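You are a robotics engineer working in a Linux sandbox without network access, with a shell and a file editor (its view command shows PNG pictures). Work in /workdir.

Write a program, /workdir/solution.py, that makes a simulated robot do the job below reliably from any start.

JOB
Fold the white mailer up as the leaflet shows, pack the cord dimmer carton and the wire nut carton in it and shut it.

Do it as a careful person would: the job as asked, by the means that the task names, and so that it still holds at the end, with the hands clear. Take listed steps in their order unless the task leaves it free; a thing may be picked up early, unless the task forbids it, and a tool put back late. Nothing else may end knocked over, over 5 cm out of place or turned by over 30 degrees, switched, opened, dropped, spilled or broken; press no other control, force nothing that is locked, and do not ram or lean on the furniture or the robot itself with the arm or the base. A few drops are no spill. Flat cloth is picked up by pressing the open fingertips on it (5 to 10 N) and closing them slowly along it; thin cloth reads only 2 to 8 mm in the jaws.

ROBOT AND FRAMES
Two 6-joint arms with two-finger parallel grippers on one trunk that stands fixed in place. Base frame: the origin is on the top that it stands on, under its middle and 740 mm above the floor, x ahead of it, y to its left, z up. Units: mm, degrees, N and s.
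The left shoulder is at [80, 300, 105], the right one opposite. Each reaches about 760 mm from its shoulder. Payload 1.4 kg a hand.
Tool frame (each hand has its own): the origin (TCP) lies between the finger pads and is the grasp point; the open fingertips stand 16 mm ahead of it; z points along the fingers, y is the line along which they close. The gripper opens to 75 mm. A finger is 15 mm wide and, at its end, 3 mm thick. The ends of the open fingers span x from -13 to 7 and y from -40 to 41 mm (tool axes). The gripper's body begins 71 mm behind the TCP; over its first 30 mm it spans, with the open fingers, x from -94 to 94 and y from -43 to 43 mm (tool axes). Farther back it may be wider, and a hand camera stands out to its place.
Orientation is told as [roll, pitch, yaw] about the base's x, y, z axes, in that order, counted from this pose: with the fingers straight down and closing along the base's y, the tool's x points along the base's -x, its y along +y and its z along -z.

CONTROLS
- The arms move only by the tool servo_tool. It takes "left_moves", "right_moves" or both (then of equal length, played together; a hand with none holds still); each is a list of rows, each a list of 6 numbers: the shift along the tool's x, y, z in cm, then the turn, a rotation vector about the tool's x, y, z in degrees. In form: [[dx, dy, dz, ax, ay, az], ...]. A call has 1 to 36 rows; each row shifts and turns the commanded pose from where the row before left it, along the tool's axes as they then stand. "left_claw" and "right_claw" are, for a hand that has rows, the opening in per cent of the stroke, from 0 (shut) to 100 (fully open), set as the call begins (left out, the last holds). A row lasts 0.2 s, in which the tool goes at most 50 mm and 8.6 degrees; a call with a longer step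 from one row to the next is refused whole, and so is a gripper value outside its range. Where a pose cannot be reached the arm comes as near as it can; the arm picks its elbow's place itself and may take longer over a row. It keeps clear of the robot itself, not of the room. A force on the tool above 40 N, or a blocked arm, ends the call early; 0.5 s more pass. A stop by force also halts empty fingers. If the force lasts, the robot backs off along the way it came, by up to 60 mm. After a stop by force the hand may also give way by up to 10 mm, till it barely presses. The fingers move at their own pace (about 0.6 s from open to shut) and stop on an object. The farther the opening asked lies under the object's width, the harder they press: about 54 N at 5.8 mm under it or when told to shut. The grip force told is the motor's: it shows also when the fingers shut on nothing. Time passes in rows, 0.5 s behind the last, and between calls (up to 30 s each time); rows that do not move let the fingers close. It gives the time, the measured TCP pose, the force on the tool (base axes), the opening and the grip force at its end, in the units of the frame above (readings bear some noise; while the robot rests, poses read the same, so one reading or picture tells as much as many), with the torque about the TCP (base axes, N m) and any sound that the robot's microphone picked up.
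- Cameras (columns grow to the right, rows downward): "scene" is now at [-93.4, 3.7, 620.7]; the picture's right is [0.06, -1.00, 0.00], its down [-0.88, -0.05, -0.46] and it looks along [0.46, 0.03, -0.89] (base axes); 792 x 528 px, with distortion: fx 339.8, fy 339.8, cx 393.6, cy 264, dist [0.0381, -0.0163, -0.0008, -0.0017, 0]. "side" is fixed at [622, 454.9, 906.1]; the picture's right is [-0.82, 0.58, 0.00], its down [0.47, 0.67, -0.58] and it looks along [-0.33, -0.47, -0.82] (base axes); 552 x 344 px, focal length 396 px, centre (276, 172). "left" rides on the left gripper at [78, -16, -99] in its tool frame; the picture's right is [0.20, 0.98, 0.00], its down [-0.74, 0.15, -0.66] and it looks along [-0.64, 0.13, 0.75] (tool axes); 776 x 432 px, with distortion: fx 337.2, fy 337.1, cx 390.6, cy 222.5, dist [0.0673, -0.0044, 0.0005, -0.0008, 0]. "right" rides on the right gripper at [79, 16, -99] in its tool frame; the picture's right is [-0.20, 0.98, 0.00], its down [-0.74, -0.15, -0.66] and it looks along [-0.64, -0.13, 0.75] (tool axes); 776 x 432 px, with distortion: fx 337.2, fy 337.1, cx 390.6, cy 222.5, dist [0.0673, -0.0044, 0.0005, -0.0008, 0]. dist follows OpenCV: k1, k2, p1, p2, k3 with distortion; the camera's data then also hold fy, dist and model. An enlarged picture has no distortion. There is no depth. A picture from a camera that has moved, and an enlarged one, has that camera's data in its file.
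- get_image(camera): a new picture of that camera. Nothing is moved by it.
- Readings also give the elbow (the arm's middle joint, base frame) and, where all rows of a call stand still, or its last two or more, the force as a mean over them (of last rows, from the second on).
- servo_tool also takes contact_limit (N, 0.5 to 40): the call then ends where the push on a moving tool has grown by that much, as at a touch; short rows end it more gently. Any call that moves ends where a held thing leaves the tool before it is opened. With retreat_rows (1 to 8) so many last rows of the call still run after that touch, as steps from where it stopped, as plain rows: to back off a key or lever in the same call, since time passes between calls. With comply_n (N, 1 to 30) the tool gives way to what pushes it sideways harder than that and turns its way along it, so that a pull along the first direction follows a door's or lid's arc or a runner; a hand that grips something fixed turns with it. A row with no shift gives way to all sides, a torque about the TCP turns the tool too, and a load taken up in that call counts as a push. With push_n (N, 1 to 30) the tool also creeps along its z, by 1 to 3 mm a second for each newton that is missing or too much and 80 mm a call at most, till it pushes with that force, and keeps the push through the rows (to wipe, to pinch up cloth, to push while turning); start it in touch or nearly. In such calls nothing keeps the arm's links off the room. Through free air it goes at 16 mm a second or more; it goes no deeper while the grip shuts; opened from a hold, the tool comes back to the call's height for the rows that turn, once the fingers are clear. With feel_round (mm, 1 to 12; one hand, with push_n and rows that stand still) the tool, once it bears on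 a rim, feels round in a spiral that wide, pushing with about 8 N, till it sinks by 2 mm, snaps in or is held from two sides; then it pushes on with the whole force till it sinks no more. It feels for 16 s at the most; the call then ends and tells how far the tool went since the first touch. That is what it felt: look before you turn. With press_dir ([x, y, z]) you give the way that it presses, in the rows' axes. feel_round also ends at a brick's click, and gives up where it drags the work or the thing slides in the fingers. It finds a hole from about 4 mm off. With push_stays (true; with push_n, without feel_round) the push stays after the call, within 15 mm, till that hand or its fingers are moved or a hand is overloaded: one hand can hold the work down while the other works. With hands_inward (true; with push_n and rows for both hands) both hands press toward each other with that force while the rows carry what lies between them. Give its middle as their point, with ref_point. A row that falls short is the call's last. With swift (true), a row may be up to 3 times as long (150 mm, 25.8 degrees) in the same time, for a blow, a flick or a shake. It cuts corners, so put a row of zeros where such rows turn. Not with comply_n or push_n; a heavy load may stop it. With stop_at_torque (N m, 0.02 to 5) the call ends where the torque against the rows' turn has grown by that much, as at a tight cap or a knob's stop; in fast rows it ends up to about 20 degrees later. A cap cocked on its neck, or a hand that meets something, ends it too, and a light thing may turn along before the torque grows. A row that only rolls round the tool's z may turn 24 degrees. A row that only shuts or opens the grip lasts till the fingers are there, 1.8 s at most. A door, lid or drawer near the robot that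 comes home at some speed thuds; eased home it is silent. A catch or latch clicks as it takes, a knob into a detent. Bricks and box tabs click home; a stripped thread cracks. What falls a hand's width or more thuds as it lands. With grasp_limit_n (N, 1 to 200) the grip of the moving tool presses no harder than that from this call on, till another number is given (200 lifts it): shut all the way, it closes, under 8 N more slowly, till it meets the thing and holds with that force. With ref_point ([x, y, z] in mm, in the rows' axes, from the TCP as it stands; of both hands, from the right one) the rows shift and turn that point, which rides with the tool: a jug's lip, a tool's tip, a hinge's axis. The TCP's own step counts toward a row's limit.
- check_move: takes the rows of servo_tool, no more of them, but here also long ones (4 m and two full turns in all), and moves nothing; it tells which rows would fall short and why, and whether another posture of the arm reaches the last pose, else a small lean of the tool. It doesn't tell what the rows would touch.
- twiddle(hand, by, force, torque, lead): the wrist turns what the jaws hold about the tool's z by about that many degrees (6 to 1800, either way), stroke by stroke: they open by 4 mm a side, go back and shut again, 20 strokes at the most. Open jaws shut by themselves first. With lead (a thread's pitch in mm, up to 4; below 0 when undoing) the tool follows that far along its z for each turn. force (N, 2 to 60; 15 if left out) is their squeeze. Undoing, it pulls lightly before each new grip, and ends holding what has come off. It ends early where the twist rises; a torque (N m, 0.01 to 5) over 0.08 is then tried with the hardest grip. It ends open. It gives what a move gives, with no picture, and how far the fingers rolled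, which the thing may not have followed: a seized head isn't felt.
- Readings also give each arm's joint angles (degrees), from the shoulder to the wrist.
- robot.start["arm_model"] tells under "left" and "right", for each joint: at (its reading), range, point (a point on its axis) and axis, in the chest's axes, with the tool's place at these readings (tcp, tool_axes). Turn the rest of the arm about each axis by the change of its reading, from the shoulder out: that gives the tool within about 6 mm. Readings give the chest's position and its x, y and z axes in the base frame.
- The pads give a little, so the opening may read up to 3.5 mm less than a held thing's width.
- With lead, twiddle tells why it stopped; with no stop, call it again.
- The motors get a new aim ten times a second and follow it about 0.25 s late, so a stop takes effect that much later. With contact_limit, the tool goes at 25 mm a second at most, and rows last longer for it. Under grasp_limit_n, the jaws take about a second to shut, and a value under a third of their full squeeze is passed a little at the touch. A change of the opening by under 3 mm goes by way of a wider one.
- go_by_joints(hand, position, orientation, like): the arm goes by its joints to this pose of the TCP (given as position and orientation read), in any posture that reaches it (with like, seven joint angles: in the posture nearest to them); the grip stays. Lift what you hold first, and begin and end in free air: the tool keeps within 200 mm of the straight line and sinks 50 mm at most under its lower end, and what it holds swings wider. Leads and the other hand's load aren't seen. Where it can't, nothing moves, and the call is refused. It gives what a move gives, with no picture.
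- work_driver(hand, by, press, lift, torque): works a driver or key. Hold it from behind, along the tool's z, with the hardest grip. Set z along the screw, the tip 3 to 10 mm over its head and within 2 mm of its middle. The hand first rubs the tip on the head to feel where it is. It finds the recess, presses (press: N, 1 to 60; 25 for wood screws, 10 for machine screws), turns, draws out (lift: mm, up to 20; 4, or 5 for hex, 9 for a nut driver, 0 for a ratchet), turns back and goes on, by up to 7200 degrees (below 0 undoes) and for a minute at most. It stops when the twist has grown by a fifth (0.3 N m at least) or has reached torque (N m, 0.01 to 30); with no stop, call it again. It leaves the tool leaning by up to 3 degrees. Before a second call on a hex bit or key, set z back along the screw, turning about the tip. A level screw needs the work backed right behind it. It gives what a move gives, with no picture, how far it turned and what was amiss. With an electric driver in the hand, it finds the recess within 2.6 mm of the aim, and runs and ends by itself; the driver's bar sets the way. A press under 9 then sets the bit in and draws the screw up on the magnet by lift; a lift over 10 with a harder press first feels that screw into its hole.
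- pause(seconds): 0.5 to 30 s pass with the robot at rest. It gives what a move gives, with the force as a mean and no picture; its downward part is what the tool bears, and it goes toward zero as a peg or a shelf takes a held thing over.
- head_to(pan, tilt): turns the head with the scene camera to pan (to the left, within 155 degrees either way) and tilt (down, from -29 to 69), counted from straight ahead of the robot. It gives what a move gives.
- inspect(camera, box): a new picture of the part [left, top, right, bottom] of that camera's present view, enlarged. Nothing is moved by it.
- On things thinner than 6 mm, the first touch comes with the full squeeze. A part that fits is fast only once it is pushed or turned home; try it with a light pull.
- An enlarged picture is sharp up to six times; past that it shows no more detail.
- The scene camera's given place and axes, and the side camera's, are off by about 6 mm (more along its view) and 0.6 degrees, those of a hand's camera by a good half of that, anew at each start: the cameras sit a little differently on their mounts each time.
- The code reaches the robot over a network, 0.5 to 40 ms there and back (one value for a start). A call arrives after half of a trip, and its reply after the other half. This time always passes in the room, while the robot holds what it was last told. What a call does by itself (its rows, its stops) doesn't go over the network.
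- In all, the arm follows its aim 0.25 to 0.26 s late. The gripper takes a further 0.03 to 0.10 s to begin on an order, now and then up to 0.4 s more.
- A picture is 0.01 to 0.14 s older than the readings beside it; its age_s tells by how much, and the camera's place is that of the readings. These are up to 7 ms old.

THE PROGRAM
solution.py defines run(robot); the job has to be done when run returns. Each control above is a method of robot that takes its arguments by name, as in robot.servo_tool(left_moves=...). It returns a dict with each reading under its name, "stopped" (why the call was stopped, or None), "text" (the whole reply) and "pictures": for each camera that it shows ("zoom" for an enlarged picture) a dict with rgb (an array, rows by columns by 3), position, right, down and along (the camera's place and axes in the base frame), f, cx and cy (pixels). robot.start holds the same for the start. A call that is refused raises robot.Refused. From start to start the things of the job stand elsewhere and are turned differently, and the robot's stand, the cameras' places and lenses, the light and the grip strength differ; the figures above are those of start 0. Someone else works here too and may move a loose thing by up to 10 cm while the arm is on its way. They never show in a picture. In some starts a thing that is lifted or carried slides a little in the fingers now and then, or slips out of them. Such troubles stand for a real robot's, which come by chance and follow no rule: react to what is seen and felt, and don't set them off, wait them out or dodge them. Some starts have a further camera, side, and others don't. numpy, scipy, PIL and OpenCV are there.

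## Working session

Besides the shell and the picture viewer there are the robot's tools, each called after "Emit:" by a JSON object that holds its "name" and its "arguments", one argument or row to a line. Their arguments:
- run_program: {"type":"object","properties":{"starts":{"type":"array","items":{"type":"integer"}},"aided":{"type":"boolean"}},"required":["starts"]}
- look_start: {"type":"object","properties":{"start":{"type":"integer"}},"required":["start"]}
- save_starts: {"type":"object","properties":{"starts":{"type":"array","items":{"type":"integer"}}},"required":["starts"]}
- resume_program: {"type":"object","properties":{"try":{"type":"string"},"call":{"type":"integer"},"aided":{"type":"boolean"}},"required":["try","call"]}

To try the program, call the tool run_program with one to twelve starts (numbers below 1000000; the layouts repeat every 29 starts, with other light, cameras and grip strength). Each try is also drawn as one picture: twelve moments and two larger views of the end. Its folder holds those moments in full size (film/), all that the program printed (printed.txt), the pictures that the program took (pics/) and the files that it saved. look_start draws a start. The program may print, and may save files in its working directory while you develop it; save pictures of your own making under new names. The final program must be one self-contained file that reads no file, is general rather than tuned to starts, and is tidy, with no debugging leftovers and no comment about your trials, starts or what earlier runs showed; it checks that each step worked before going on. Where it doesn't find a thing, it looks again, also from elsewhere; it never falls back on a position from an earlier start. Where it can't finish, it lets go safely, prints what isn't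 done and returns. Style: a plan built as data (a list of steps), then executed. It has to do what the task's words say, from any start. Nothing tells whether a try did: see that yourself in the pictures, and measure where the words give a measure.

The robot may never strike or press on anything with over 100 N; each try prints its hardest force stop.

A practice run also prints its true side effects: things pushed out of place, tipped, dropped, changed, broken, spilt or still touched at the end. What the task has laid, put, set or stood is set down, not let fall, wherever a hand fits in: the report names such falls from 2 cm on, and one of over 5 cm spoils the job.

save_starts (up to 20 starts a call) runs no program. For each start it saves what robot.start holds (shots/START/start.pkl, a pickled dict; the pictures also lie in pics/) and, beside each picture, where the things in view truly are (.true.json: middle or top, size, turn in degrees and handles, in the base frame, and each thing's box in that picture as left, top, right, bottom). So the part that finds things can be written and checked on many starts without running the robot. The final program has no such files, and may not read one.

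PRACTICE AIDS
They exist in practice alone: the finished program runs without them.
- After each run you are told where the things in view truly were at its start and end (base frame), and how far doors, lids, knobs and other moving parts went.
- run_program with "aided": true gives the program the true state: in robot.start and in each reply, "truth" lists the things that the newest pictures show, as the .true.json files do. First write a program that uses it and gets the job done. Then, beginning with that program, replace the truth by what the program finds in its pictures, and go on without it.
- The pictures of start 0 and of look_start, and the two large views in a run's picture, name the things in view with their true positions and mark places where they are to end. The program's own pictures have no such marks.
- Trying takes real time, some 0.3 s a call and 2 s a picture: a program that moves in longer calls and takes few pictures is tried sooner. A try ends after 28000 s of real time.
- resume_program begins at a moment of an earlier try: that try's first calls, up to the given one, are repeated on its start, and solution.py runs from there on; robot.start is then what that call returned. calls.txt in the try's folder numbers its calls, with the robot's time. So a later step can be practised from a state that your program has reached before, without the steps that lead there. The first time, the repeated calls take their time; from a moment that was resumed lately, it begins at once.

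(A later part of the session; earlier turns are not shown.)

```bash
cd /workdir; wc -l src/*.py dev/*.py; cat src/a_geom.py src/b_rig.py
```

```text
   239 src/a_geom.py
   157 src/b_rig.py
    52 src/c_card.py
   250 src/d_see.py
    82 src/e_cal.py
   165 src/f_job.py
   190 src/g_ready.py
   290 src/h_fold.py
   152 src/i_shut.py
    64 src/j_plan.py
    23 dev/L.py
    21 dev/c1.py
    24 dev/c2.py
    27 dev/c3.py
    13 dev/c4.py
    72 dev/d.py
    42 dev/dry.py
    77 dev/dry2.py
    30 dev/e1.py
    16 dev/e2.py
    46 dev/e3.py
    30 dev/e4.py
    29 dev/e5.py
    21 dev/e6.py
    37 dev/e7.py
     5 dev/ed.py
    17 dev/f1.py
    11 dev/f2.py
    18 dev/f3.py
     6 dev/fin.py
    64 dev/g1.py
    44 dev/g2.py
    61 dev/g3.py
    34 dev/g4.py
    54 dev/g5.py
    46 dev/g6.py
    25 dev/g7.py
    37 dev/geo.py
   118 dev/h.py
    19 dev/hl.py
    33 dev/kin.py
    10 dev/lg.py
    13 dev/lg2.py
    63 dev/lib0.py
    19 dev/mkcal.py
    22 dev/mkcal2.py
     9 dev/ov.py
    17 dev/s10.py
    11 dev/s11.py
    20 dev/s12.py
     4 dev/s13.py
    11 dev/s14.py
     7 dev/s15.py
    15 dev/s16.py
    15 dev/s17.py
    14 dev/s18.py
    16 dev/s19.py
     8 dev/s20.py
    11 dev/s21.py
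    19 dev/sides.py
   116 dev/sim.py
    14 dev/t1.py
    12 dev/t2.py
    26 dev/tc.py
    40 dev/tc2.py
    30 dev/tc3.py
    15 dev/tg.py
    19 dev/tk.py
     1 dev/truth.py
    11 dev/u1.py
     7 dev/u2.py
    27 dev/u3.py
    14 dev/u4.py
    13 dev/v1.py
     9 dev/v2.py
    21 dev/v3.py
     8 dev/v4.py
    13 dev/v5.py
    52 dev/vis0.py
    14 dev/w1.py
     9 dev/w2.py
    11 dev/w3.py
    10 dev/w4.py
    11 dev/w5.py
     9 dev/w6.py
    23 dev/x.py
    35 dev/y.py
  3615 total
import itertools
import re
from collections import Counter, namedtuple
from contextlib import contextmanager
from functools import cached_property

import cv2
import numpy as np
from scipy.optimize import least_squares
from scipy.spatial import ConvexHull
from scipy.spatial.distance import cdist
from scipy.spatial.transform import Rotation


class Trouble(Exception):
    """A step did not go as it should."""


class Stuck(Exception):
    """The job cannot go on."""


# ---------------------------------------------------------------- poses

X, Y, Z = np.eye(3)


def unit(v):
    v = np.asarray(v, float)
    return v / np.linalg.norm(v)


def pose(p=(0, 0, 0), R=np.eye(3)):
    T = np.eye(4)
    T[:3, :3], T[:3, 3] = R, p
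    return T


def rot(axis, degrees):
    return cv2.Rodrigues(unit(axis) * np.radians(degrees))[0]


def turn(point, axis, degrees):
    """The turn about a line."""
    R = rot(axis, degrees)
    return pose(np.asarray(point, float) - R @ point, R)


def twist(x):
    return pose(x[:3], cv2.Rodrigues(np.radians(x[3:6]))[0])


def untwist(T):
    return np.r_[T[:3, 3], np.degrees(cv2.Rodrigues(T[:3, :3])[0][:, 0])]


def flat(x, y, yaw):
    return pose((x, y, 0), rot(Z, yaw))


def yaw_of(T):
    return np.degrees(np.arctan2(T[1, 0], T[0, 0]))


def inv(T):
    return pose(-T[:3, :3].T @ T[:3, 3], T[:3, :3].T)


def apply(T, points):
    return np.asarray(points, float) @ T[:3, :3].T + T[:3, 3]


def gap(A, B):
    """Millimetres and degrees between two poses."""
    d = untwist(inv(A) @ B)
    return np.linalg.norm(d[:3]), np.linalg.norm(d[3:])


def line(A, B, mm=30, deg=7):
    """Poses from A (left out) to B, at most mm and deg apart."""
    d, a = gap(A, B)
    n = max(1, int(np.ceil(max(d / mm, a / deg))))
    step = untwist(inv(A) @ B)
    return [A @ twist(step * (i + 1) / n) for i in range(n)]


def raised(T, dz):
    return pose((0, 0, dz)) @ T


def block(x, y, z):
    return np.array(list(itertools.product(x, y, z)), float)


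def distance(points, a, b):
    """How near the points come to the stretch from a to b."""
    points, way = points - a, np.subtract(b, a)
    return np.linalg.norm(points - np.outer(np.clip(points @ way / (way @ way + 1e-9), 0, 1), way), axis=1).min()


# ---------------------------------------------------------------- arm kinematics

SIDE = {'left': 1, 'right': -1}
OTHER = {'left': 'right', 'right': 'left'}
LOW = np.array([-148, -88, 2, -88, 2, -118.])
HIGH = np.array([173, 118, 175, 88, 178, 118.])
STIFFNESS = np.array([300, 400, 300, 14, 14, 8.5]) * 1000
SAG = np.array([0, 1.3, 0, 7, 5, 0]) / 1000
MAST = (0, 0, 0), (-160, 0, 540)
PLATE = np.array([35, 100, 3])
UPPER, FORE, FORE_BEND, WRIST, HAND_Z, HAND_X = 264.0, 252.25, 13.76, 74.0, 166.3, 44.0


def joints_for(hand, T):
    """The joint angles for a tool pose; the elbow's is below its range if the pose is too far."""
    s, R = SIDE[hand], T[:3, :3]
    wrist = T[:3, 3] - HAND_Z * R[:, 2] - HAND_X * R[:, 0] - [60, 300 * s, 105]
    swing = np.arctan2(wrist[1], wrist[0])
    out = np.array([np.cos(swing), np.sin(swing), 0])
    across = np.array([-out[1], out[0], 0])
    pitch = (np.arctan2(R[:, 2] @ out, R[2, 2]) + np.pi / 4) % (2 * np.pi) - np.pi / 4
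    r, z = wrist @ out - 20 - WRIST * np.sin(pitch), wrist[2] - WRIST * np.cos(pitch)
    c = (r * r + z * z - UPPER ** 2 - FORE ** 2) / (2 * UPPER * FORE)
    bend = np.arccos(np.clip(c, -1, 1))
    shoulder = np.arctan2(r, z) - np.arctan2(FORE * np.sin(bend), UPPER + FORE * np.cos(bend))
    elbow = bend + np.radians(FORE_BEND)
    back = np.sin(pitch) * Z - np.cos(pitch) * out
    roll = np.arctan2(R[:, 1] @ back, -R[:, 0] @ back)
    tilt = np.pi / 2 + s * np.arcsin(np.clip(R[:, 2] @ across, -1, 1))
    q = np.degrees([-s * swing, shoulder, elbow, pitch - shoulder - elbow, tilt, -s * roll])
    if abs(c) > 1:
        q[2] = -100
    return q


def links(hand, q):
    """The frames from the arm's foot to its tool."""
    s = SIDE[hand]
    frames = [pose((60, 300 * s, 105), rot(Z, -s * q[0]))]
    for p, axis, angle in (((20, 0, 0), Y, q[1]), ((0, 0, UPPER), Y, q[2] - FORE_BEND),
                           ((0, 0, FORE), Y, q[3] + FORE_BEND), ((0, 0, WRIST), X, -s * (q[4] - 90)),
                           ((0, 0, 0), Z, -s * q[5]), ((HAND_X, 0, HAND_Z), Z, 0)):
        frames.append(frames[-1] @ pose(p, rot(axis, angle)))
    return frames


def sag(q):
    """How far the hand's weight bends each joint beyond its reading."""
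    upper, fore, pitch, tilt = np.radians([q[1], q[1] + q[2] - FORE_BEND, q[1:4].sum(), q[4] - 90])
    wrist = (WRIST + 76 * np.cos(tilt)) * np.sin(pitch)
    reach = UPPER * np.sin(upper) + FORE * np.sin(fore) + wrist
    return SAG * [0, reach, 0, wrist, 76 * np.sin(tilt) * np.cos(pitch), 0]


def read_pose(reply, hand):
    R = Rotation.from_euler('xyz', reply[hand + '_orientation'], degrees=True).as_matrix()
    return pose(reply[hand + '_position'], R @ np.diag([-1., 1., -1.]))


def hand_parts(width):
    """The fingers, the gripper's body, the wrist and the camera as convex sets of points in the tool's frame."""
    outline = (7, 16, 2), (-4, 16, 2), (7, -60, 26), (-44, -59, 26), (-96, -58, 26)
    fingers = [np.array([(x, s * (width / 2 + y), z) for x, z, thick in outline for y in (0, thick)]) for s in (1, -1)]
    camera = np.array([(x, y, z) for x, z in ((0, -105), (62, -106), (86, -84), (107, -108), (81, -130)) for y in (-30, 30)])
    return fingers + [block((-96, -44, 7), (-45, 45), (-90, -62)), block((-75, -13), (-31, 31), (-195, -90)), camera]


HAND = np.vstack(hand_parts(75))


class Arm:
    """One arm, with what its readings are off by: in the joints, at the foot and at the camera."""

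    def __init__(self, hand):
        self.hand, self.foot = hand, np.array([60, 300 * SIDE[hand], 0])
        self.errors = np.zeros((3, 6))

    def joints(self, T):
        q = joints_for(self.hand, inv(twist(self.errors[1])) @ T) - self.errors[0]
        return q - sag(q - sag(q))

    def at(self, q):
        return twist(self.errors[1]) @ links(self.hand, q + sag(q) + self.errors[0])[-1]

    def margin(self, T):
        q = self.joints(T)
        return min((q - LOW).min(), (HIGH - q).min())

    def within(self, T):
        """T, or if it lies just beyond the joints' ranges, the nearest pose that does not."""
        if self.margin(T) > 0.5:
            return T
        near = self.at(least_squares(lambda q: untwist(inv(T) @ self.at(q)) * [3, 3, 3, 1, 1, 1],
                                     np.clip(self.joints(T), LOW + 1, HIGH - 1), bounds=(LOW + 0.5, HIGH - 0.5)).x)
        if np.greater(gap(T, near), (3, 8)).any():
            raise Trouble('a pose is out of the %s arm\'s reach' % self.hand)
        return near

    def room(self, T):
        """The least of the joints' margin and the hand's distance from its own arm, its base plate and the mast."""
        q, points = self.joints(T), apply(T, HAND)
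        frames = links(self.hand, q)
        shoulder, elbow = (F[:3, 3] for F in frames[1:3])
        motor = apply(frames[3], [(-75, 0, 74)])
        plate = np.linalg.norm(np.maximum(abs(points - self.foot) - PLATE, 0), axis=1).min()
        return min((q - LOW).min(), (HIGH - q).min(), distance(points, self.foot, self.foot + 125 * Z) - 66, plate - 10,
                   distance(points, shoulder, elbow) - 45, distance(points, *MAST) - 50, distance(motor, *MAST) - 85)

    def between(self, A, B):
        """Poses from A (left out) to B, joint by joint."""
        a, b = self.joints(A), self.joints(B)
        for n in itertools.count(max(1, int(abs(b - a).max() / 12))):
            path = [self.at(a + (b - a) * k / n) for k in range(n + 1)]
            if all(np.less(gap(P, Q), (42, 8)).all() for P, Q in zip(path, path[1:])):
                return path[1:]

    def along(self, A, B, bulge=0):
        """Poses from A (left out) to B that keep the hand's height and its lean, on a curve round the arm's foot."""
        path, (a, b) = self.between(A, B), (apply(T, TIP)[2] for T in (A, B))
        shares = np.linspace(0, 1, len(path) + 1)[1:]
        return [pose(unit((T[:3, 3] - self.foot) * [1, 1, 0]) * bulge * np.sin(np.pi * share))
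                @ raised(T, a + (b - a) * share - apply(T, TIP)[2]) for share, T in zip(shares, path)]

    def clearance(self, path):
        """How well the hand keeps clear of the table and the robot on this path; below zero it does not."""
        low = [apply(T, HAND)[:, 2].min() for T in path]
        return min(min(low) - min(low[0] - 6, low[-1] - 6, 30), min(map(self.room, path)) + 10)

    def true(self, reading):
        return self.at(joints_for(self.hand, reading))

    def reading(self, T):
        return links(self.hand, self.joints(T))[-1]

    def loaded(self, T, force, at=(1, 0, 16)):
        """Where to aim so that the soft joints rest at T while the tool's point `at` exerts this force."""
        q, point = self.joints(T), apply(T, at)
        slope = np.array([apply(self.at(q + 0.01 * e), at) - point for e in np.eye(6)]) / np.radians(0.01)
        return self.at(q + np.degrees(slope @ force / STIFFNESS))


# ---------------------------------------------------------------- driving the arms

TIP = (1, 0, 16)


class Rig:
    """The robot, commanded in true poses."""

    def __init__(self, robot):
        self.robot, self.reply = robot, robot.start
        self.arm = {h: Arm(h) for h in SIDE}
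        self.aim = {h: read_pose(self.reply, h) for h in SIDE}
        self.clicks = 0

    def now(self, hand):
        return self.arm[hand].true(read_pose(self.reply, hand))

    def goal(self, hand):
        return self.arm[hand].true(self.aim[hand])

    def width(self, hand):
        return self.reply[hand + '_width']

    def play(self, paths, widths=None, carrying=False, **options):
        """Runs one list of poses for each hand. Unless something is being carried, the move goes on
        where card leaves the fingers, and once after a stop by force."""
        rows, stops = {}, 0
        for hand, path in paths.items():
            aims = [self.aim[hand]] + [self.arm[hand].reading(self.arm[hand].within(T)) for T in path]
            rows[hand] = [T for A, B in zip(aims, aims[1:]) for T in line(A, B, 49, 8.55)]
        while any(rows.values()):
            count, call = min(36, max(len(r) for r in rows.values())), dict(options)
            for hand, aims in rows.items():
                rows[hand] = aims = aims + (aims[-1:] or [self.aim[hand]]) * (count - len(aims))
                steps = [untwist(inv(A) @ B) for A, B in zip([self.aim[hand]] + aims, aims[:count])]
                call[hand + '_moves'] = (np.array(steps) * [.1, .1, .1, 1, 1, 1]).tolist()
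                if widths and hand in widths:
                    call[hand + '_claw'] = float(np.clip(widths[hand] / 0.75, 0, 100))
            self.reply = self.robot.servo_tool(**call)
            options.pop('grasp_limit_n', None)
            stop, short = self.reply['stopped'], 'out of reach' in self.reply['text']
            if stop:
                rows = {hand: rows.get(hand, [self.aim[hand]] * count) for hand in SIDE}
            for hand, aims in rows.items():
                self.aim[hand] = read_pose(self.reply, hand) if stop or short else aims[count - 1]
            self.clicks += 'click' in self.reply['text']
            if short:
                raise Trouble('an arm fell short of its pose')
            if not stop:
                rows = {hand: aims[count:] for hand, aims in rows.items()}
                continue
            stops += 1
            if carrying or stops > (3 if 'left the tool' in stop else 1):
                raise Trouble(stop)
            row = re.search(r'row (\d+)', stop)
            k = min(int(row[1]), count) - 1 if row else count - 1
            rows = {hand: line(self.aim[hand], aims[k], 10) + aims[k + 1:] for hand, aims in rows.items()}

    def go(self, hand, *poses, width=None, mm=30, deg=7, **options):
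        """Moves one hand straight through the poses."""
        path = [self.goal(hand)]
        for T in poses:
            path += line(path[-1], T, mm, deg)
        self.play({hand: path[1:]}, None if width is None else {hand: width}, **options)

    def grip(self, hand, width, force=200, rows=3):
        self.play({hand: [self.goal(hand)] * rows}, {hand: width}, grasp_limit_n=force)

    def go_both(self, targets, widths=None, mm=30, deg=7):
        """Moves the hands straight to their poses, at the same time."""
        self.play({h: line(self.goal(h), T, mm, deg) for h, T in targets.items()}, widths)

    def travel(self, targets, widths=None):
        """Moves the hands through free air, joint by joint."""
        self.play({h: self.arm[h].between(self.goal(h), T) for h, T in targets.items()}, widths)

    def anchor(self, hand):
        """Tells the arm its aim outright, so that no error of the steps before stays in it."""
        T = self.aim[hand]
        angles = Rotation.from_matrix(T[:3, :3] @ np.diag([-1., 1., -1.])).as_euler('xyz', degrees=True)
        self.reply = self.robot.go_by_joints(hand=hand, position=T[:3, 3].tolist(), orientation=angles.tolist(),
                                             like=np.ravel(self.reply[hand + '_joint angles']).tolist())

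    def steer(self, paths, axes=(1, 1, 1), rows=4, rounds=3, most=30):
        """Follows the paths against a load: along `axes`, what the tips trail by is added to the aim."""
        lead = {h: np.zeros(3) for h in paths}
        count = max(len(p) for p in paths.values())
        for first in range(0, count + rounds * rows, rows):
            parts = {h: p[first:first + rows] or p[-1:] for h, p in paths.items()}
            self.play({h: [pose(lead[h]) @ T for T in part] for h, part in parts.items()})
            trail = {h: (apply(part[-1], TIP) - apply(self.now(h), TIP)) * axes for h, part in parts.items()}
            worst = max(np.linalg.norm(t) for t in trail.values())
            if first + rows >= count and worst < 1.2:
                break
            for hand in paths:
                lead[hand] += trail[hand]
                lead[hand] *= min(1, most / (np.linalg.norm(lead[hand]) + 1e-9))
        return worst

    def wait(self, seconds):
        self.reply = self.robot.pause(seconds=seconds)


def tool(point, side, lean=(0, 0), at=TIP):
    """The tool pose that has its point `at` on `point`, its x toward `side`, and leans toward x and y."""
    z = -unit([np.tan(np.radians(lean[0])), np.tan(np.radians(lean[1])), 1])
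    x = unit(np.asarray(side, float) - z * (z @ side))
    R = np.column_stack([x, np.cross(z, x), z])
    return pose(np.asarray(point, float) - R @ at, R)


def toward(azimuth):
    return np.array([np.cos(np.radians(azimuth)), np.sin(np.radians(azimuth)), 0])


def leaning(azimuth, tilt, spin):
    """The axes of a tool that stands with its x toward `spin` and is then leant toward `azimuth`."""
    return rot(toward(azimuth + 90), tilt) @ np.column_stack([toward(spin), toward(spin - 90), -Z])


def placed(point, R, at=TIP):
    return pose(np.asarray(point, float) - R @ at, R)


def pointing(point, back, side):
    """The tool with its tip on `point`, its wrist toward `back` and its x toward `side`."""
    z = -unit(back)
    x = unit(np.asarray(side, float) - z * (z @ side))
    return placed(point, np.column_stack([x, np.cross(z, x), z]))


def poking(point, normal, R):
    """The shut tool with its tip against a face at `point`."""
    tip = np.array([(x, y, 16) for x in (-4, 7) for y in (-2, 2)]) @ R.T
    middle = tip.mean(0)
    return pose(point - middle + normal * ((middle - tip) @ normal).max(), R)


def backed(T, mm):
    return T @ pose((0, 0, -mm))


def sided(hand, T):
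    """A pose of the left hand, or its mirror image for the right one."""
    mirror = np.diag([1., SIDE[hand], 1, 1])
    return mirror @ T @ mirror


def level(T):
    return flat(T[0, 3], T[1, 3], yaw_of(T))


def parked(hand, swung=0):
    """A pose in which the arm leaves the work in view; it can be swung outward about its foot."""
    return sided(hand, turn((60, 300, 0), Z, swung) @ placed((270, 300, 150), leaning(180, 30, 120)))
```

```bash
cd /workdir; cat src/f_job.py src/g_ready.py
```

```text
# ---------------------------------------------------------------- the robot at its work

Carton = namedtuple('Carton', 'colour size level')
CARTONS = {'cord dimmer carton': Carton('blue', (110, 50, 18), 3), 'wire nut carton': Carton('red', (75, 48, 18), 21)}
HALF_TURN = flat(0, 0, 180)
MAP_CENTRE, MAP_SPAN, MAP_STEP = np.array([150, 0, 0]), 750, 5


def map_cells(points):
    """The columns and rows of these points in the map of the table."""
    return np.round((np.asarray(points)[..., :2] - MAP_CENTRE[:2] + MAP_SPAN) / MAP_STEP).astype('i4')


class Job(Rig):
    """The robot, with what it knows of the mailer, the cartons and the free table top."""

    def __init__(self, robot):
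        super().__init__(robot)
        self.calibration = Calibration(self.arm)
        self.box, self.angles = flat(250, 50, 0), Counter()
        self.seen, self.bare = np.zeros((2,) + (2 * MAP_SPAN // MAP_STEP + 1,) * 2, bool)
        self.wide, self.cartons = None, {}
        self.table_edge, self.home = None, None

    def on(self, hand, T):
        """A pose for the left hand at the turned box, or its mirror image for the right one, in the base frame."""
        return self.box @ HALF_TURN @ sided(hand, T)

    def reach(self, targets, widths=None, **options):
        """Moves the hands through free air, where need be by way of their parking poses."""
        paths = {}
        for hand, T in targets.items():
            arm = self.arm[hand]
            routes = [[self.goal(hand)] + [parked(hand, swung) for swung in by] + [T] for by in ((), (0,), (45,))]
            routes = [sum(map(arm.between, stops, stops[1:]), stops[:1]) for stops in routes]
            paths[hand] = max(routes, key=lambda route: min(arm.clearance(route), 0))[1:]
        self.play(paths, widths, **options)
        for hand in targets:
            if np.greater(gap(read_pose(self.reply, hand), self.aim[hand]), (4, 1.2)).any():
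                self.anchor(hand)

    def park(self, swung=0):
        self.reach({h: parked(h, swung) for h in SIDE if gap(self.goal(h), parked(h, swung))[0] > 15})

    def withdraw(self):
        """Lets go of whatever card is held and takes the hands away from the work."""
        for hand, arm in self.arm.items():
            T = self.now(hand)
            try:
                if T[2, 3] < 140:
                    self.go(hand, T, width=max(self.width(hand) + 8, 26), grasp_limit_n=200)
                    ways = [backed(T, 70), raised(backed(T, 35), 40), raised(T, 60), backed(T, 35)]
                    self.go(hand, next((way for way in ways if arm.room(way) > 1), T), mm=15)
            except Trouble:
                self.aim[hand] = arm.reading(parked(hand))
                self.anchor(hand)
        self.park()

    def view(self, camera='scene', points=None):
        """A new picture; one of the scene is enlarged on the points, if any are given."""
        if points is None:
            picture = self.robot.get_image(camera=camera)['pictures'][camera]
        else:
            uv, size = self.wide.project(points), np.array(self.wide.rgb.shape[1::-1])
            half = min((np.ptp(uv, axis=0) / size).max() + 0.05, 0.98) * size / 2
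            middle = np.clip((uv.min(0) + uv.max(0)) / 2, half, size - half)
            box = np.r_[middle - half, middle + half].astype(int).tolist()
            picture = self.robot.inspect(camera=camera, box=box)['pictures']['zoom']
        view = View(picture, self.reply, camera)
        view.pose = self.calibration.camera(*view.sight)
        if camera == 'scene' and points is None:
            self.wide = view
        return view

    def map_table(self, view):
        self.seen |= view.from_above(view.free, MAP_CENTRE, MAP_SPAN, MAP_STEP) > 0.5
        self.bare |= view.from_above(view.bare(), MAP_CENTRE, MAP_SPAN, MAP_STEP) > 0.5

    def table_top(self):
        """The cells of the map that lie within the table's outline."""
        bare = cv2.morphologyEx(self.bare.astype('u1'), cv2.MORPH_OPEN, np.ones((5, 5)))
        return cv2.fillConvexPoly(np.zeros_like(bare), cv2.convexHull(cv2.findNonZero(bare)), 1)

    def close_view(self):
        return self.view(points=np.vstack([apply(self.box, points) for points, _ in card_faces(self.angles)]))

    def measure(self, view, expected):
        """Fits the mailer's pose and creases to the picture; tells whether it is well seen."""
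        def state(x):
            return view.pose, box @ flat(*x[:3]), Counter({**angles, **{c: angles[c] + d for c, d in zip(free, x[3:])}})

        angles, fits = Counter({**self.angles, **expected}), []
        box = shift_onto_edges(view, self.box, angles, 120, 6, range(-28, 29, 4), below=70, every=3)
        box = shift_onto_edges(view, box, angles, 8, 2, range(-3, 4), below=70)
        for wall in ('back', 'front'):
            if angles[wall] and wall not in expected:
                angles[wall] = fold_onto_edges(view, box, angles, wall, angles[wall] - 10, angles[wall] + 10)
        change = {crease: angle - self.angles[crease] for crease, angle in expected.items()}
        for share in (1, 0.5, 0):
            fit = Counter({**angles, **{crease: self.angles[crease] + share * d for crease, d in change.items()}})
            for crease, d in change.items():
                span = 12 + abs(d) * min(share, 1 - share)
                fit[crease] = fold_onto_edges(view, box, fit, crease, fit[crease] - span, fit[crease] + span)
            fits.append(fit)
        angles = max(fits, key=lambda fit: edge_match(view, box, fit, 2)[0])
        free = [crease for crease in PANELS if crease in expected or angles[crease]]
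        spread = [6 if crease in (*expected, 'front', 'back') else 0.6 for crease in free]
        x, _, on_edge = trace(view, state, [5, 5, 2] + spread, (3, 2.5, 2.5))
        seen = on_edge.sum() > 0.5 * len(on_edge) + 20
        self.box, self.angles = state(x)[1], state(x)[2] if seen else self.angles
        return seen

    def look(self, expected=()):
        """Finds how the mailer lies and how far its creases are folded, given those that are expected to have changed."""
        expected, last = dict(expected), self.box
        for swung in (0, 0, 45, 45):
            before = self.box
            if self.measure(self.close_view(), expected) and gap(before, self.box)[0] < 30:
                return
            if gap(before, self.box)[0] < 30 or swung:
                self.park(45)
                self.box = shift_onto_edges(self.view(), last, {**self.angles, **expected}, 160, 8, range(0, 360, 6), every=4)
        self.box = last
        raise Trouble('the mailer is not seen')

    def confirm(self):
        """Makes sure, just before touching it, that the mailer still lies where it was seen."""
        view = self.close_view()
        found = shift_onto_edges(view, self.box, self.angles, 120, 6, range(-28, 29, 4), every=4)
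        found = shift_onto_edges(view, found, self.angles, 8, 2, range(-3, 4))
        here, there = (edge_match(view, box, self.angles, 3)[0] for box in (self.box, found))
        if np.greater(gap(self.box, found), (6, 2.5)).any() and there > here + 25:
            raise Trouble('the mailer was moved')

    def spot(self, view, name, guess, radius):
        """The pose of a carton near `guess`, if the picture shows it there."""
        colour, (length, width, height), _ = CARTONS[name]
        likeness, faces = view.tinted(colour), carton_faces(length, width, height)
        _, place = search(view, likeness, faces, guess, range(0, 360, 15), radius, 4, 12)
        fits = [search(view, likeness, faces, T, range(-12, 13, 2), 6, 1.5, 12)
                for T in (place, place @ flat(0, 0.2 * width, 180))]
        stripe = block(np.linspace(-0.4, 0.4, 9) * length, [-0.4 * width], [height])
        whiteness = [sample(view.rgb.min(2), view.project(apply(T, stripe))[None]).mean() for _, T in fits]
        return fits[np.argmax(whiteness)][1] if max(fits[0][0], fits[1][0]) > 0.1 else None

    def find_carton(self, name):
        """Where a carton was left; else looks for it from the head, with the arms here and there, then from the hands."""
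        if name in self.cartons:
            return self.cartons.pop(name)
        for swung in (0, 45):
            self.park(swung)
            place = self.spot(self.view(), name, flat(*MAP_CENTRE[:2], 0), 720)
            if place is not None:
                return place
        for hand, swung in itertools.product(SIDE, (25, 50, 0, 75)):
            T = sided(hand, turn((60, 300, 0), Z, swung) @ placed((280, 300, 150), leaning(180, 15, 240)))
            self.reach({hand: T}, {hand: 75})
            view = self.view(hand)
            self.map_table(view)
            place = self.spot(view, name, level(T), 300)
            if place is not None:
                return place
        raise Trouble('the %s is not seen' % name)


# ---------------------------------------------------------------- getting ready

WORK = flat(280, 0, 30)


def find_blank(job):
    for pan, tilt in ((0, 62), (35, 55), (-35, 55)):
        job.reply = job.robot.head_to(pan=pan, tilt=tilt)
        view = job.view()
        score, job.box = search(view, view.card(), card_faces({}), flat(250, 50, 0), range(0, 360, 6), 380, 6)
        if score > 0.4:
            break
    else:
        raise Trouble('the flat mailer is not seen')
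    if gap(job.box, WORK)[0] > 340 or gap(job.box, WORK)[1] > 100:
        raise Stuck('the mailer does not lie where both hands can work on it')
    if pan:
        job.reply = job.robot.head_to(pan=0, tilt=62)
    for hand in SIDE:
        job.anchor(hand)
    job.park(45)
    job.view()


def calibrate(job, count):
    """Takes pictures of the blank until `count` from each hand agree, and fits the robot's errors to them."""
    calibration = job.calibration
    job.park(45)
    calibration.blanks.append([*job.box[:2, 3], yaw_of(job.box)])
    if not calibration.add(job.close_view()):
        raise Trouble('the blank is not well seen')
    agree = calibration.solve()
    for hand in SIDE:
        kept, blank = len(calibration.sightings), flat(*calibration.blanks[-1])
        for T in viewpoints(job.arm[hand], blank, count + 2 - agree[hand], len(calibration.blanks)):
            job.travel({hand: T})
            calibration.add(job.view(hand))
        job.park(45)
        job.box = blank
        job.look()
        if np.greater(gap(job.box, blank), (4, 1.2)).any():
            del calibration.sightings[kept:]
            raise Trouble('the mailer was moved')
        agree = calibration.solve()
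    job.wide.pose = calibration.camera(*job.wide.sight)
    if min(agree[hand] for hand in SIDE) < 0.6 * count or not agree['scene']:
        raise Trouble('too few pictures agree')


def survey(job):
    """Maps the table top and chooses a place for the box where all of its floor is borne."""
    for swung in (45, 0):
        job.park(swung)
        job.map_table(job.view())
    column, row = map_cells((0, 0))
    job.table_edge = MAP_STEP * (job.table_top()[row, column:].sum() - 0.5)
    job.home = flat(min(job.table_edge - 58, 285), 0, 180)
    if job.home[0, 3] < 235:
        raise Trouble('the table is too narrow')


def grasp(arm, place, play=0):
    """How to take a carton across its width, and the room there is on its way to the box. Where there is
    no room for a straight grip, it may be askew, leaning or off the middle by `play`, if that is given."""
    ways = itertools.product(np.linspace(-play, play, 5), (0, -30, 30), (0, -12, 12, -22, 22)) if play else [(0, 0, 0)]
    options = []
    for (shift, skew, lean), s in itertools.product(ways, (1, -1)):
        T = place @ flat(shift, 0, skew) @ tool((0, 0, 5), s * X, (lean, 0))
        room = min(arm.room(T), arm.room(raised(T, 55)))
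        if room > 0 and not (shift or skew):
            way = arm.along(raised(T, 25), sided(arm.hand, tool((290, 260, 30), Y)))
            room = min(room, 8 + min(map(arm.room, way)))
        options.append((min(room, 10) + room / 1000 - (abs(shift) + abs(skew) + abs(lean)) / 6, T, room))
    return max(options, key=lambda option: option[0])[1:]


def take(job, name, place, play=0):
    """Grips a carton, after a look from close by. Gives the hand and its pose against the carton."""
    hand = 'left' if place[1, 3] > 0 else 'right'
    for _ in range(4):
        grip = inv(place) @ grasp(job.arm[hand], place, play)[0]
        job.reach({hand: raised(place @ grip, 55)}, {hand: 75}, grasp_limit_n=200)
        seen = job.spot(job.view(hand), name, place, 130)
        if seen is None:
            raise Trouble('the %s is gone' % name)
        seen = min(seen, seen @ HALF_TURN, key=lambda T: gap(place, T)[1])
        there, place = np.less(gap(place, seen), (20, 15)).all(), seen
        if there:
            job.go(hand, raised(place @ grip, 35), place @ grip, mm=20)
            job.grip(hand, 0, 22)
            if -5 < job.width(hand) - CARTONS[name].size[1] < (22 if play else 5):
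                return hand, grip
            break
    raise Trouble('the %s is not in the fingers' % name)


def needed_room(job):
    """For each cell of the table's map, how far it is from where the blank or a hand will pass."""
    free = np.ones(job.seen.shape, 'u1')
    for K in [job.box] + line(job.box, WORK, 15, 4):
        for points, _ in card_faces({}):
            cv2.fillConvexPoly(free, map_cells(apply(K, points)), 0)
    for x in (job.home[0, 3], 310):
        cv2.circle(free, map_cells((x, 0)).tolist(), 230 // MAP_STEP, 0, -1)
    cv2.fillConvexPoly(free, cv2.convexHull(map_cells(apply(job.home, block((-45, 30), (-275, 275), [0])))), 0)
    return cv2.distanceTransform(free, cv2.DIST_L2, 5) * MAP_STEP


def least_under(distances, name, places):
    """For each place of a carton, the least of the map's distances under it."""
    length, width, _ = CARTONS[name].size
    outline = block(np.linspace(-length, length, 5) / 2, np.linspace(-width, width, 3) / 2, [0])
    cells = np.clip(map_cells([apply(place, outline) for place in places]), 0, len(distances) - 1)
    return distances[cells[..., 1], cells[..., 0]].min(1)


def free_places(job, arm, name, place):
    """Places for a carton that are out of the way and from which it can be taken again, the best first."""
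    bare = cv2.medianBlur((job.bare | ~job.seen).astype('u1'), 5)
    cv2.circle(bare, map_cells(place[:3, 3]).tolist(), int(CARTONS[name].size[0] / 2 + 25) // MAP_STEP, 1, -1)
    cv2.rectangle(bare, *map_cells([arm.foot - PLATE, arm.foot + PLATE]).tolist(), 0, -1)
    bare = cv2.distanceTransform(bare & job.table_top(), cv2.DIST_L2, 5) * MAP_STEP
    spots = np.array([flat(x, y * SIDE[arm.hand], yaw)
                      for x, y, yaw in itertools.product(range(-30, 330, 10), range(120, 560, 10), range(0, 180, 15))])
    margins = least_under(np.minimum(bare, needed_room(job)), name, spots)
    merits = np.minimum(margins, 30) - np.linalg.norm(spots[:, :3, 3] - place[:3, 3], axis=1) / 40
    return (spots[k] for k in np.argsort(-merits) if margins[k] > 6 and grasp(arm, spots[k])[1] > 12)


def clear_away(job, name):
    """Moves a carton aside if it lies in the way of the folding, or where it cannot be taken upright."""
    place = job.find_carton(name)
    arm = job.arm['left' if place[1, 3] > 0 else 'right']
    if least_under(needed_room(job), name, [place]) > 12 and grasp(arm, place)[1] > 6:
        job.cartons[name] = place
        return
    spots = free_places(job, arm, name, place)
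    hand, grip = take(job, name, place, 0.3 * CARTONS[name].size[0])
    goals = (spot @ K @ grip for spot in itertools.islice(spots, 150) for K in (np.eye(4), HALF_TURN))
    lifted = raised(job.goal(hand), 16)
    ways = (arm.along(lifted, raised(T, 16), bulge) for T in goals if arm.room(T) > 5 for bulge in (0, 55, 105))
    way = next((way for way in ways if min(map(arm.room, way)) > -5), None)
    if way is None:
        raise Trouble('there is no free place for the %s' % name)
    goal = raised(way[-1], -16)
    job.play({hand: [lifted] + way + line(way[-1], raised(goal, -1), 8)}, carrying=True)
    job.grip(hand, 75)
    job.go(hand, raised(goal, 55))
    job.cartons[name] = level(goal @ inv(grip))


def press_points(job, path):
    """For both hands, a pose on the blank that has room all along its path."""
    stages, options = path[::max(1, len(path) // 3)] + path[-1:], {}
    for hand, arm in job.arm.items():
        options[hand] = []
        for point, spin in itertools.product(((0, 118), (0, 180), (82, 108), (85, 55), (-85, 108), (-85, 55), (-170, 55)),
                                             range(0, 360, 30)):
            T = sided(hand, tool((*point, 3), toward(spin)))
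            room = min(arm.room(P) for P in [K @ T for K in stages] + [raised(K @ T, 50) for K in (path[0], path[-1])])
            if room > 0 and (path[-1] @ T)[0, 3] < min(job.table_edge - 15, 345):
                options[hand].append((min(room, 25) - abs(spin - 180) / 40 - abs(point[0]) / 40, T))
    pairs = [(a + b, {'left': A, 'right': B}) for (a, A), (b, B) in itertools.product(*options.values())
             if cdist(apply(A, HAND), apply(B, HAND)).min() > 100 and gap(A, B)[0] > 200]
    if not pairs:
        raise Trouble('the hands cannot both reach the blank')
    return max(pairs, key=lambda pair: pair[0])[1]


def draw_blank(job):
    """Draws the blank under both hands' fingertips to where it is folded."""
    for _ in range(3):
        job.look()
        if np.less(gap(job.box, WORK), (14, 5)).all():
            return
        path = [job.box] + line(job.box, WORK, 12, 3)
        holds = press_points(job, path)
        job.reach({h: raised(job.box @ T, 50) for h, T in holds.items()}, {h: 30 for h in SIDE})
        job.confirm()
        job.go_both({h: raised(job.box @ T, 8) for h, T in holds.items()})
        job.go_both({h: raised(job.box @ T, -3.5) for h, T in holds.items()}, mm=6)
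        sink = {h: np.clip(3.5 + (16 - job.reply[h + '_ft_force'][2]) / 4, 1.5, 6) for h in SIDE}
        job.steer({h: [raised(K @ T, -sink[h]) for K in path] for h, T in holds.items()}, (1, 1, 0))
        job.go_both({h: raised(WORK @ T, -sink[h]) for h, T in holds.items()})
        job.go_both({h: raised(WORK @ T, 50) for h, T in holds.items()})
        job.box = WORK
        job.park(45)
    raise Trouble('the blank does not follow the fingers')
```

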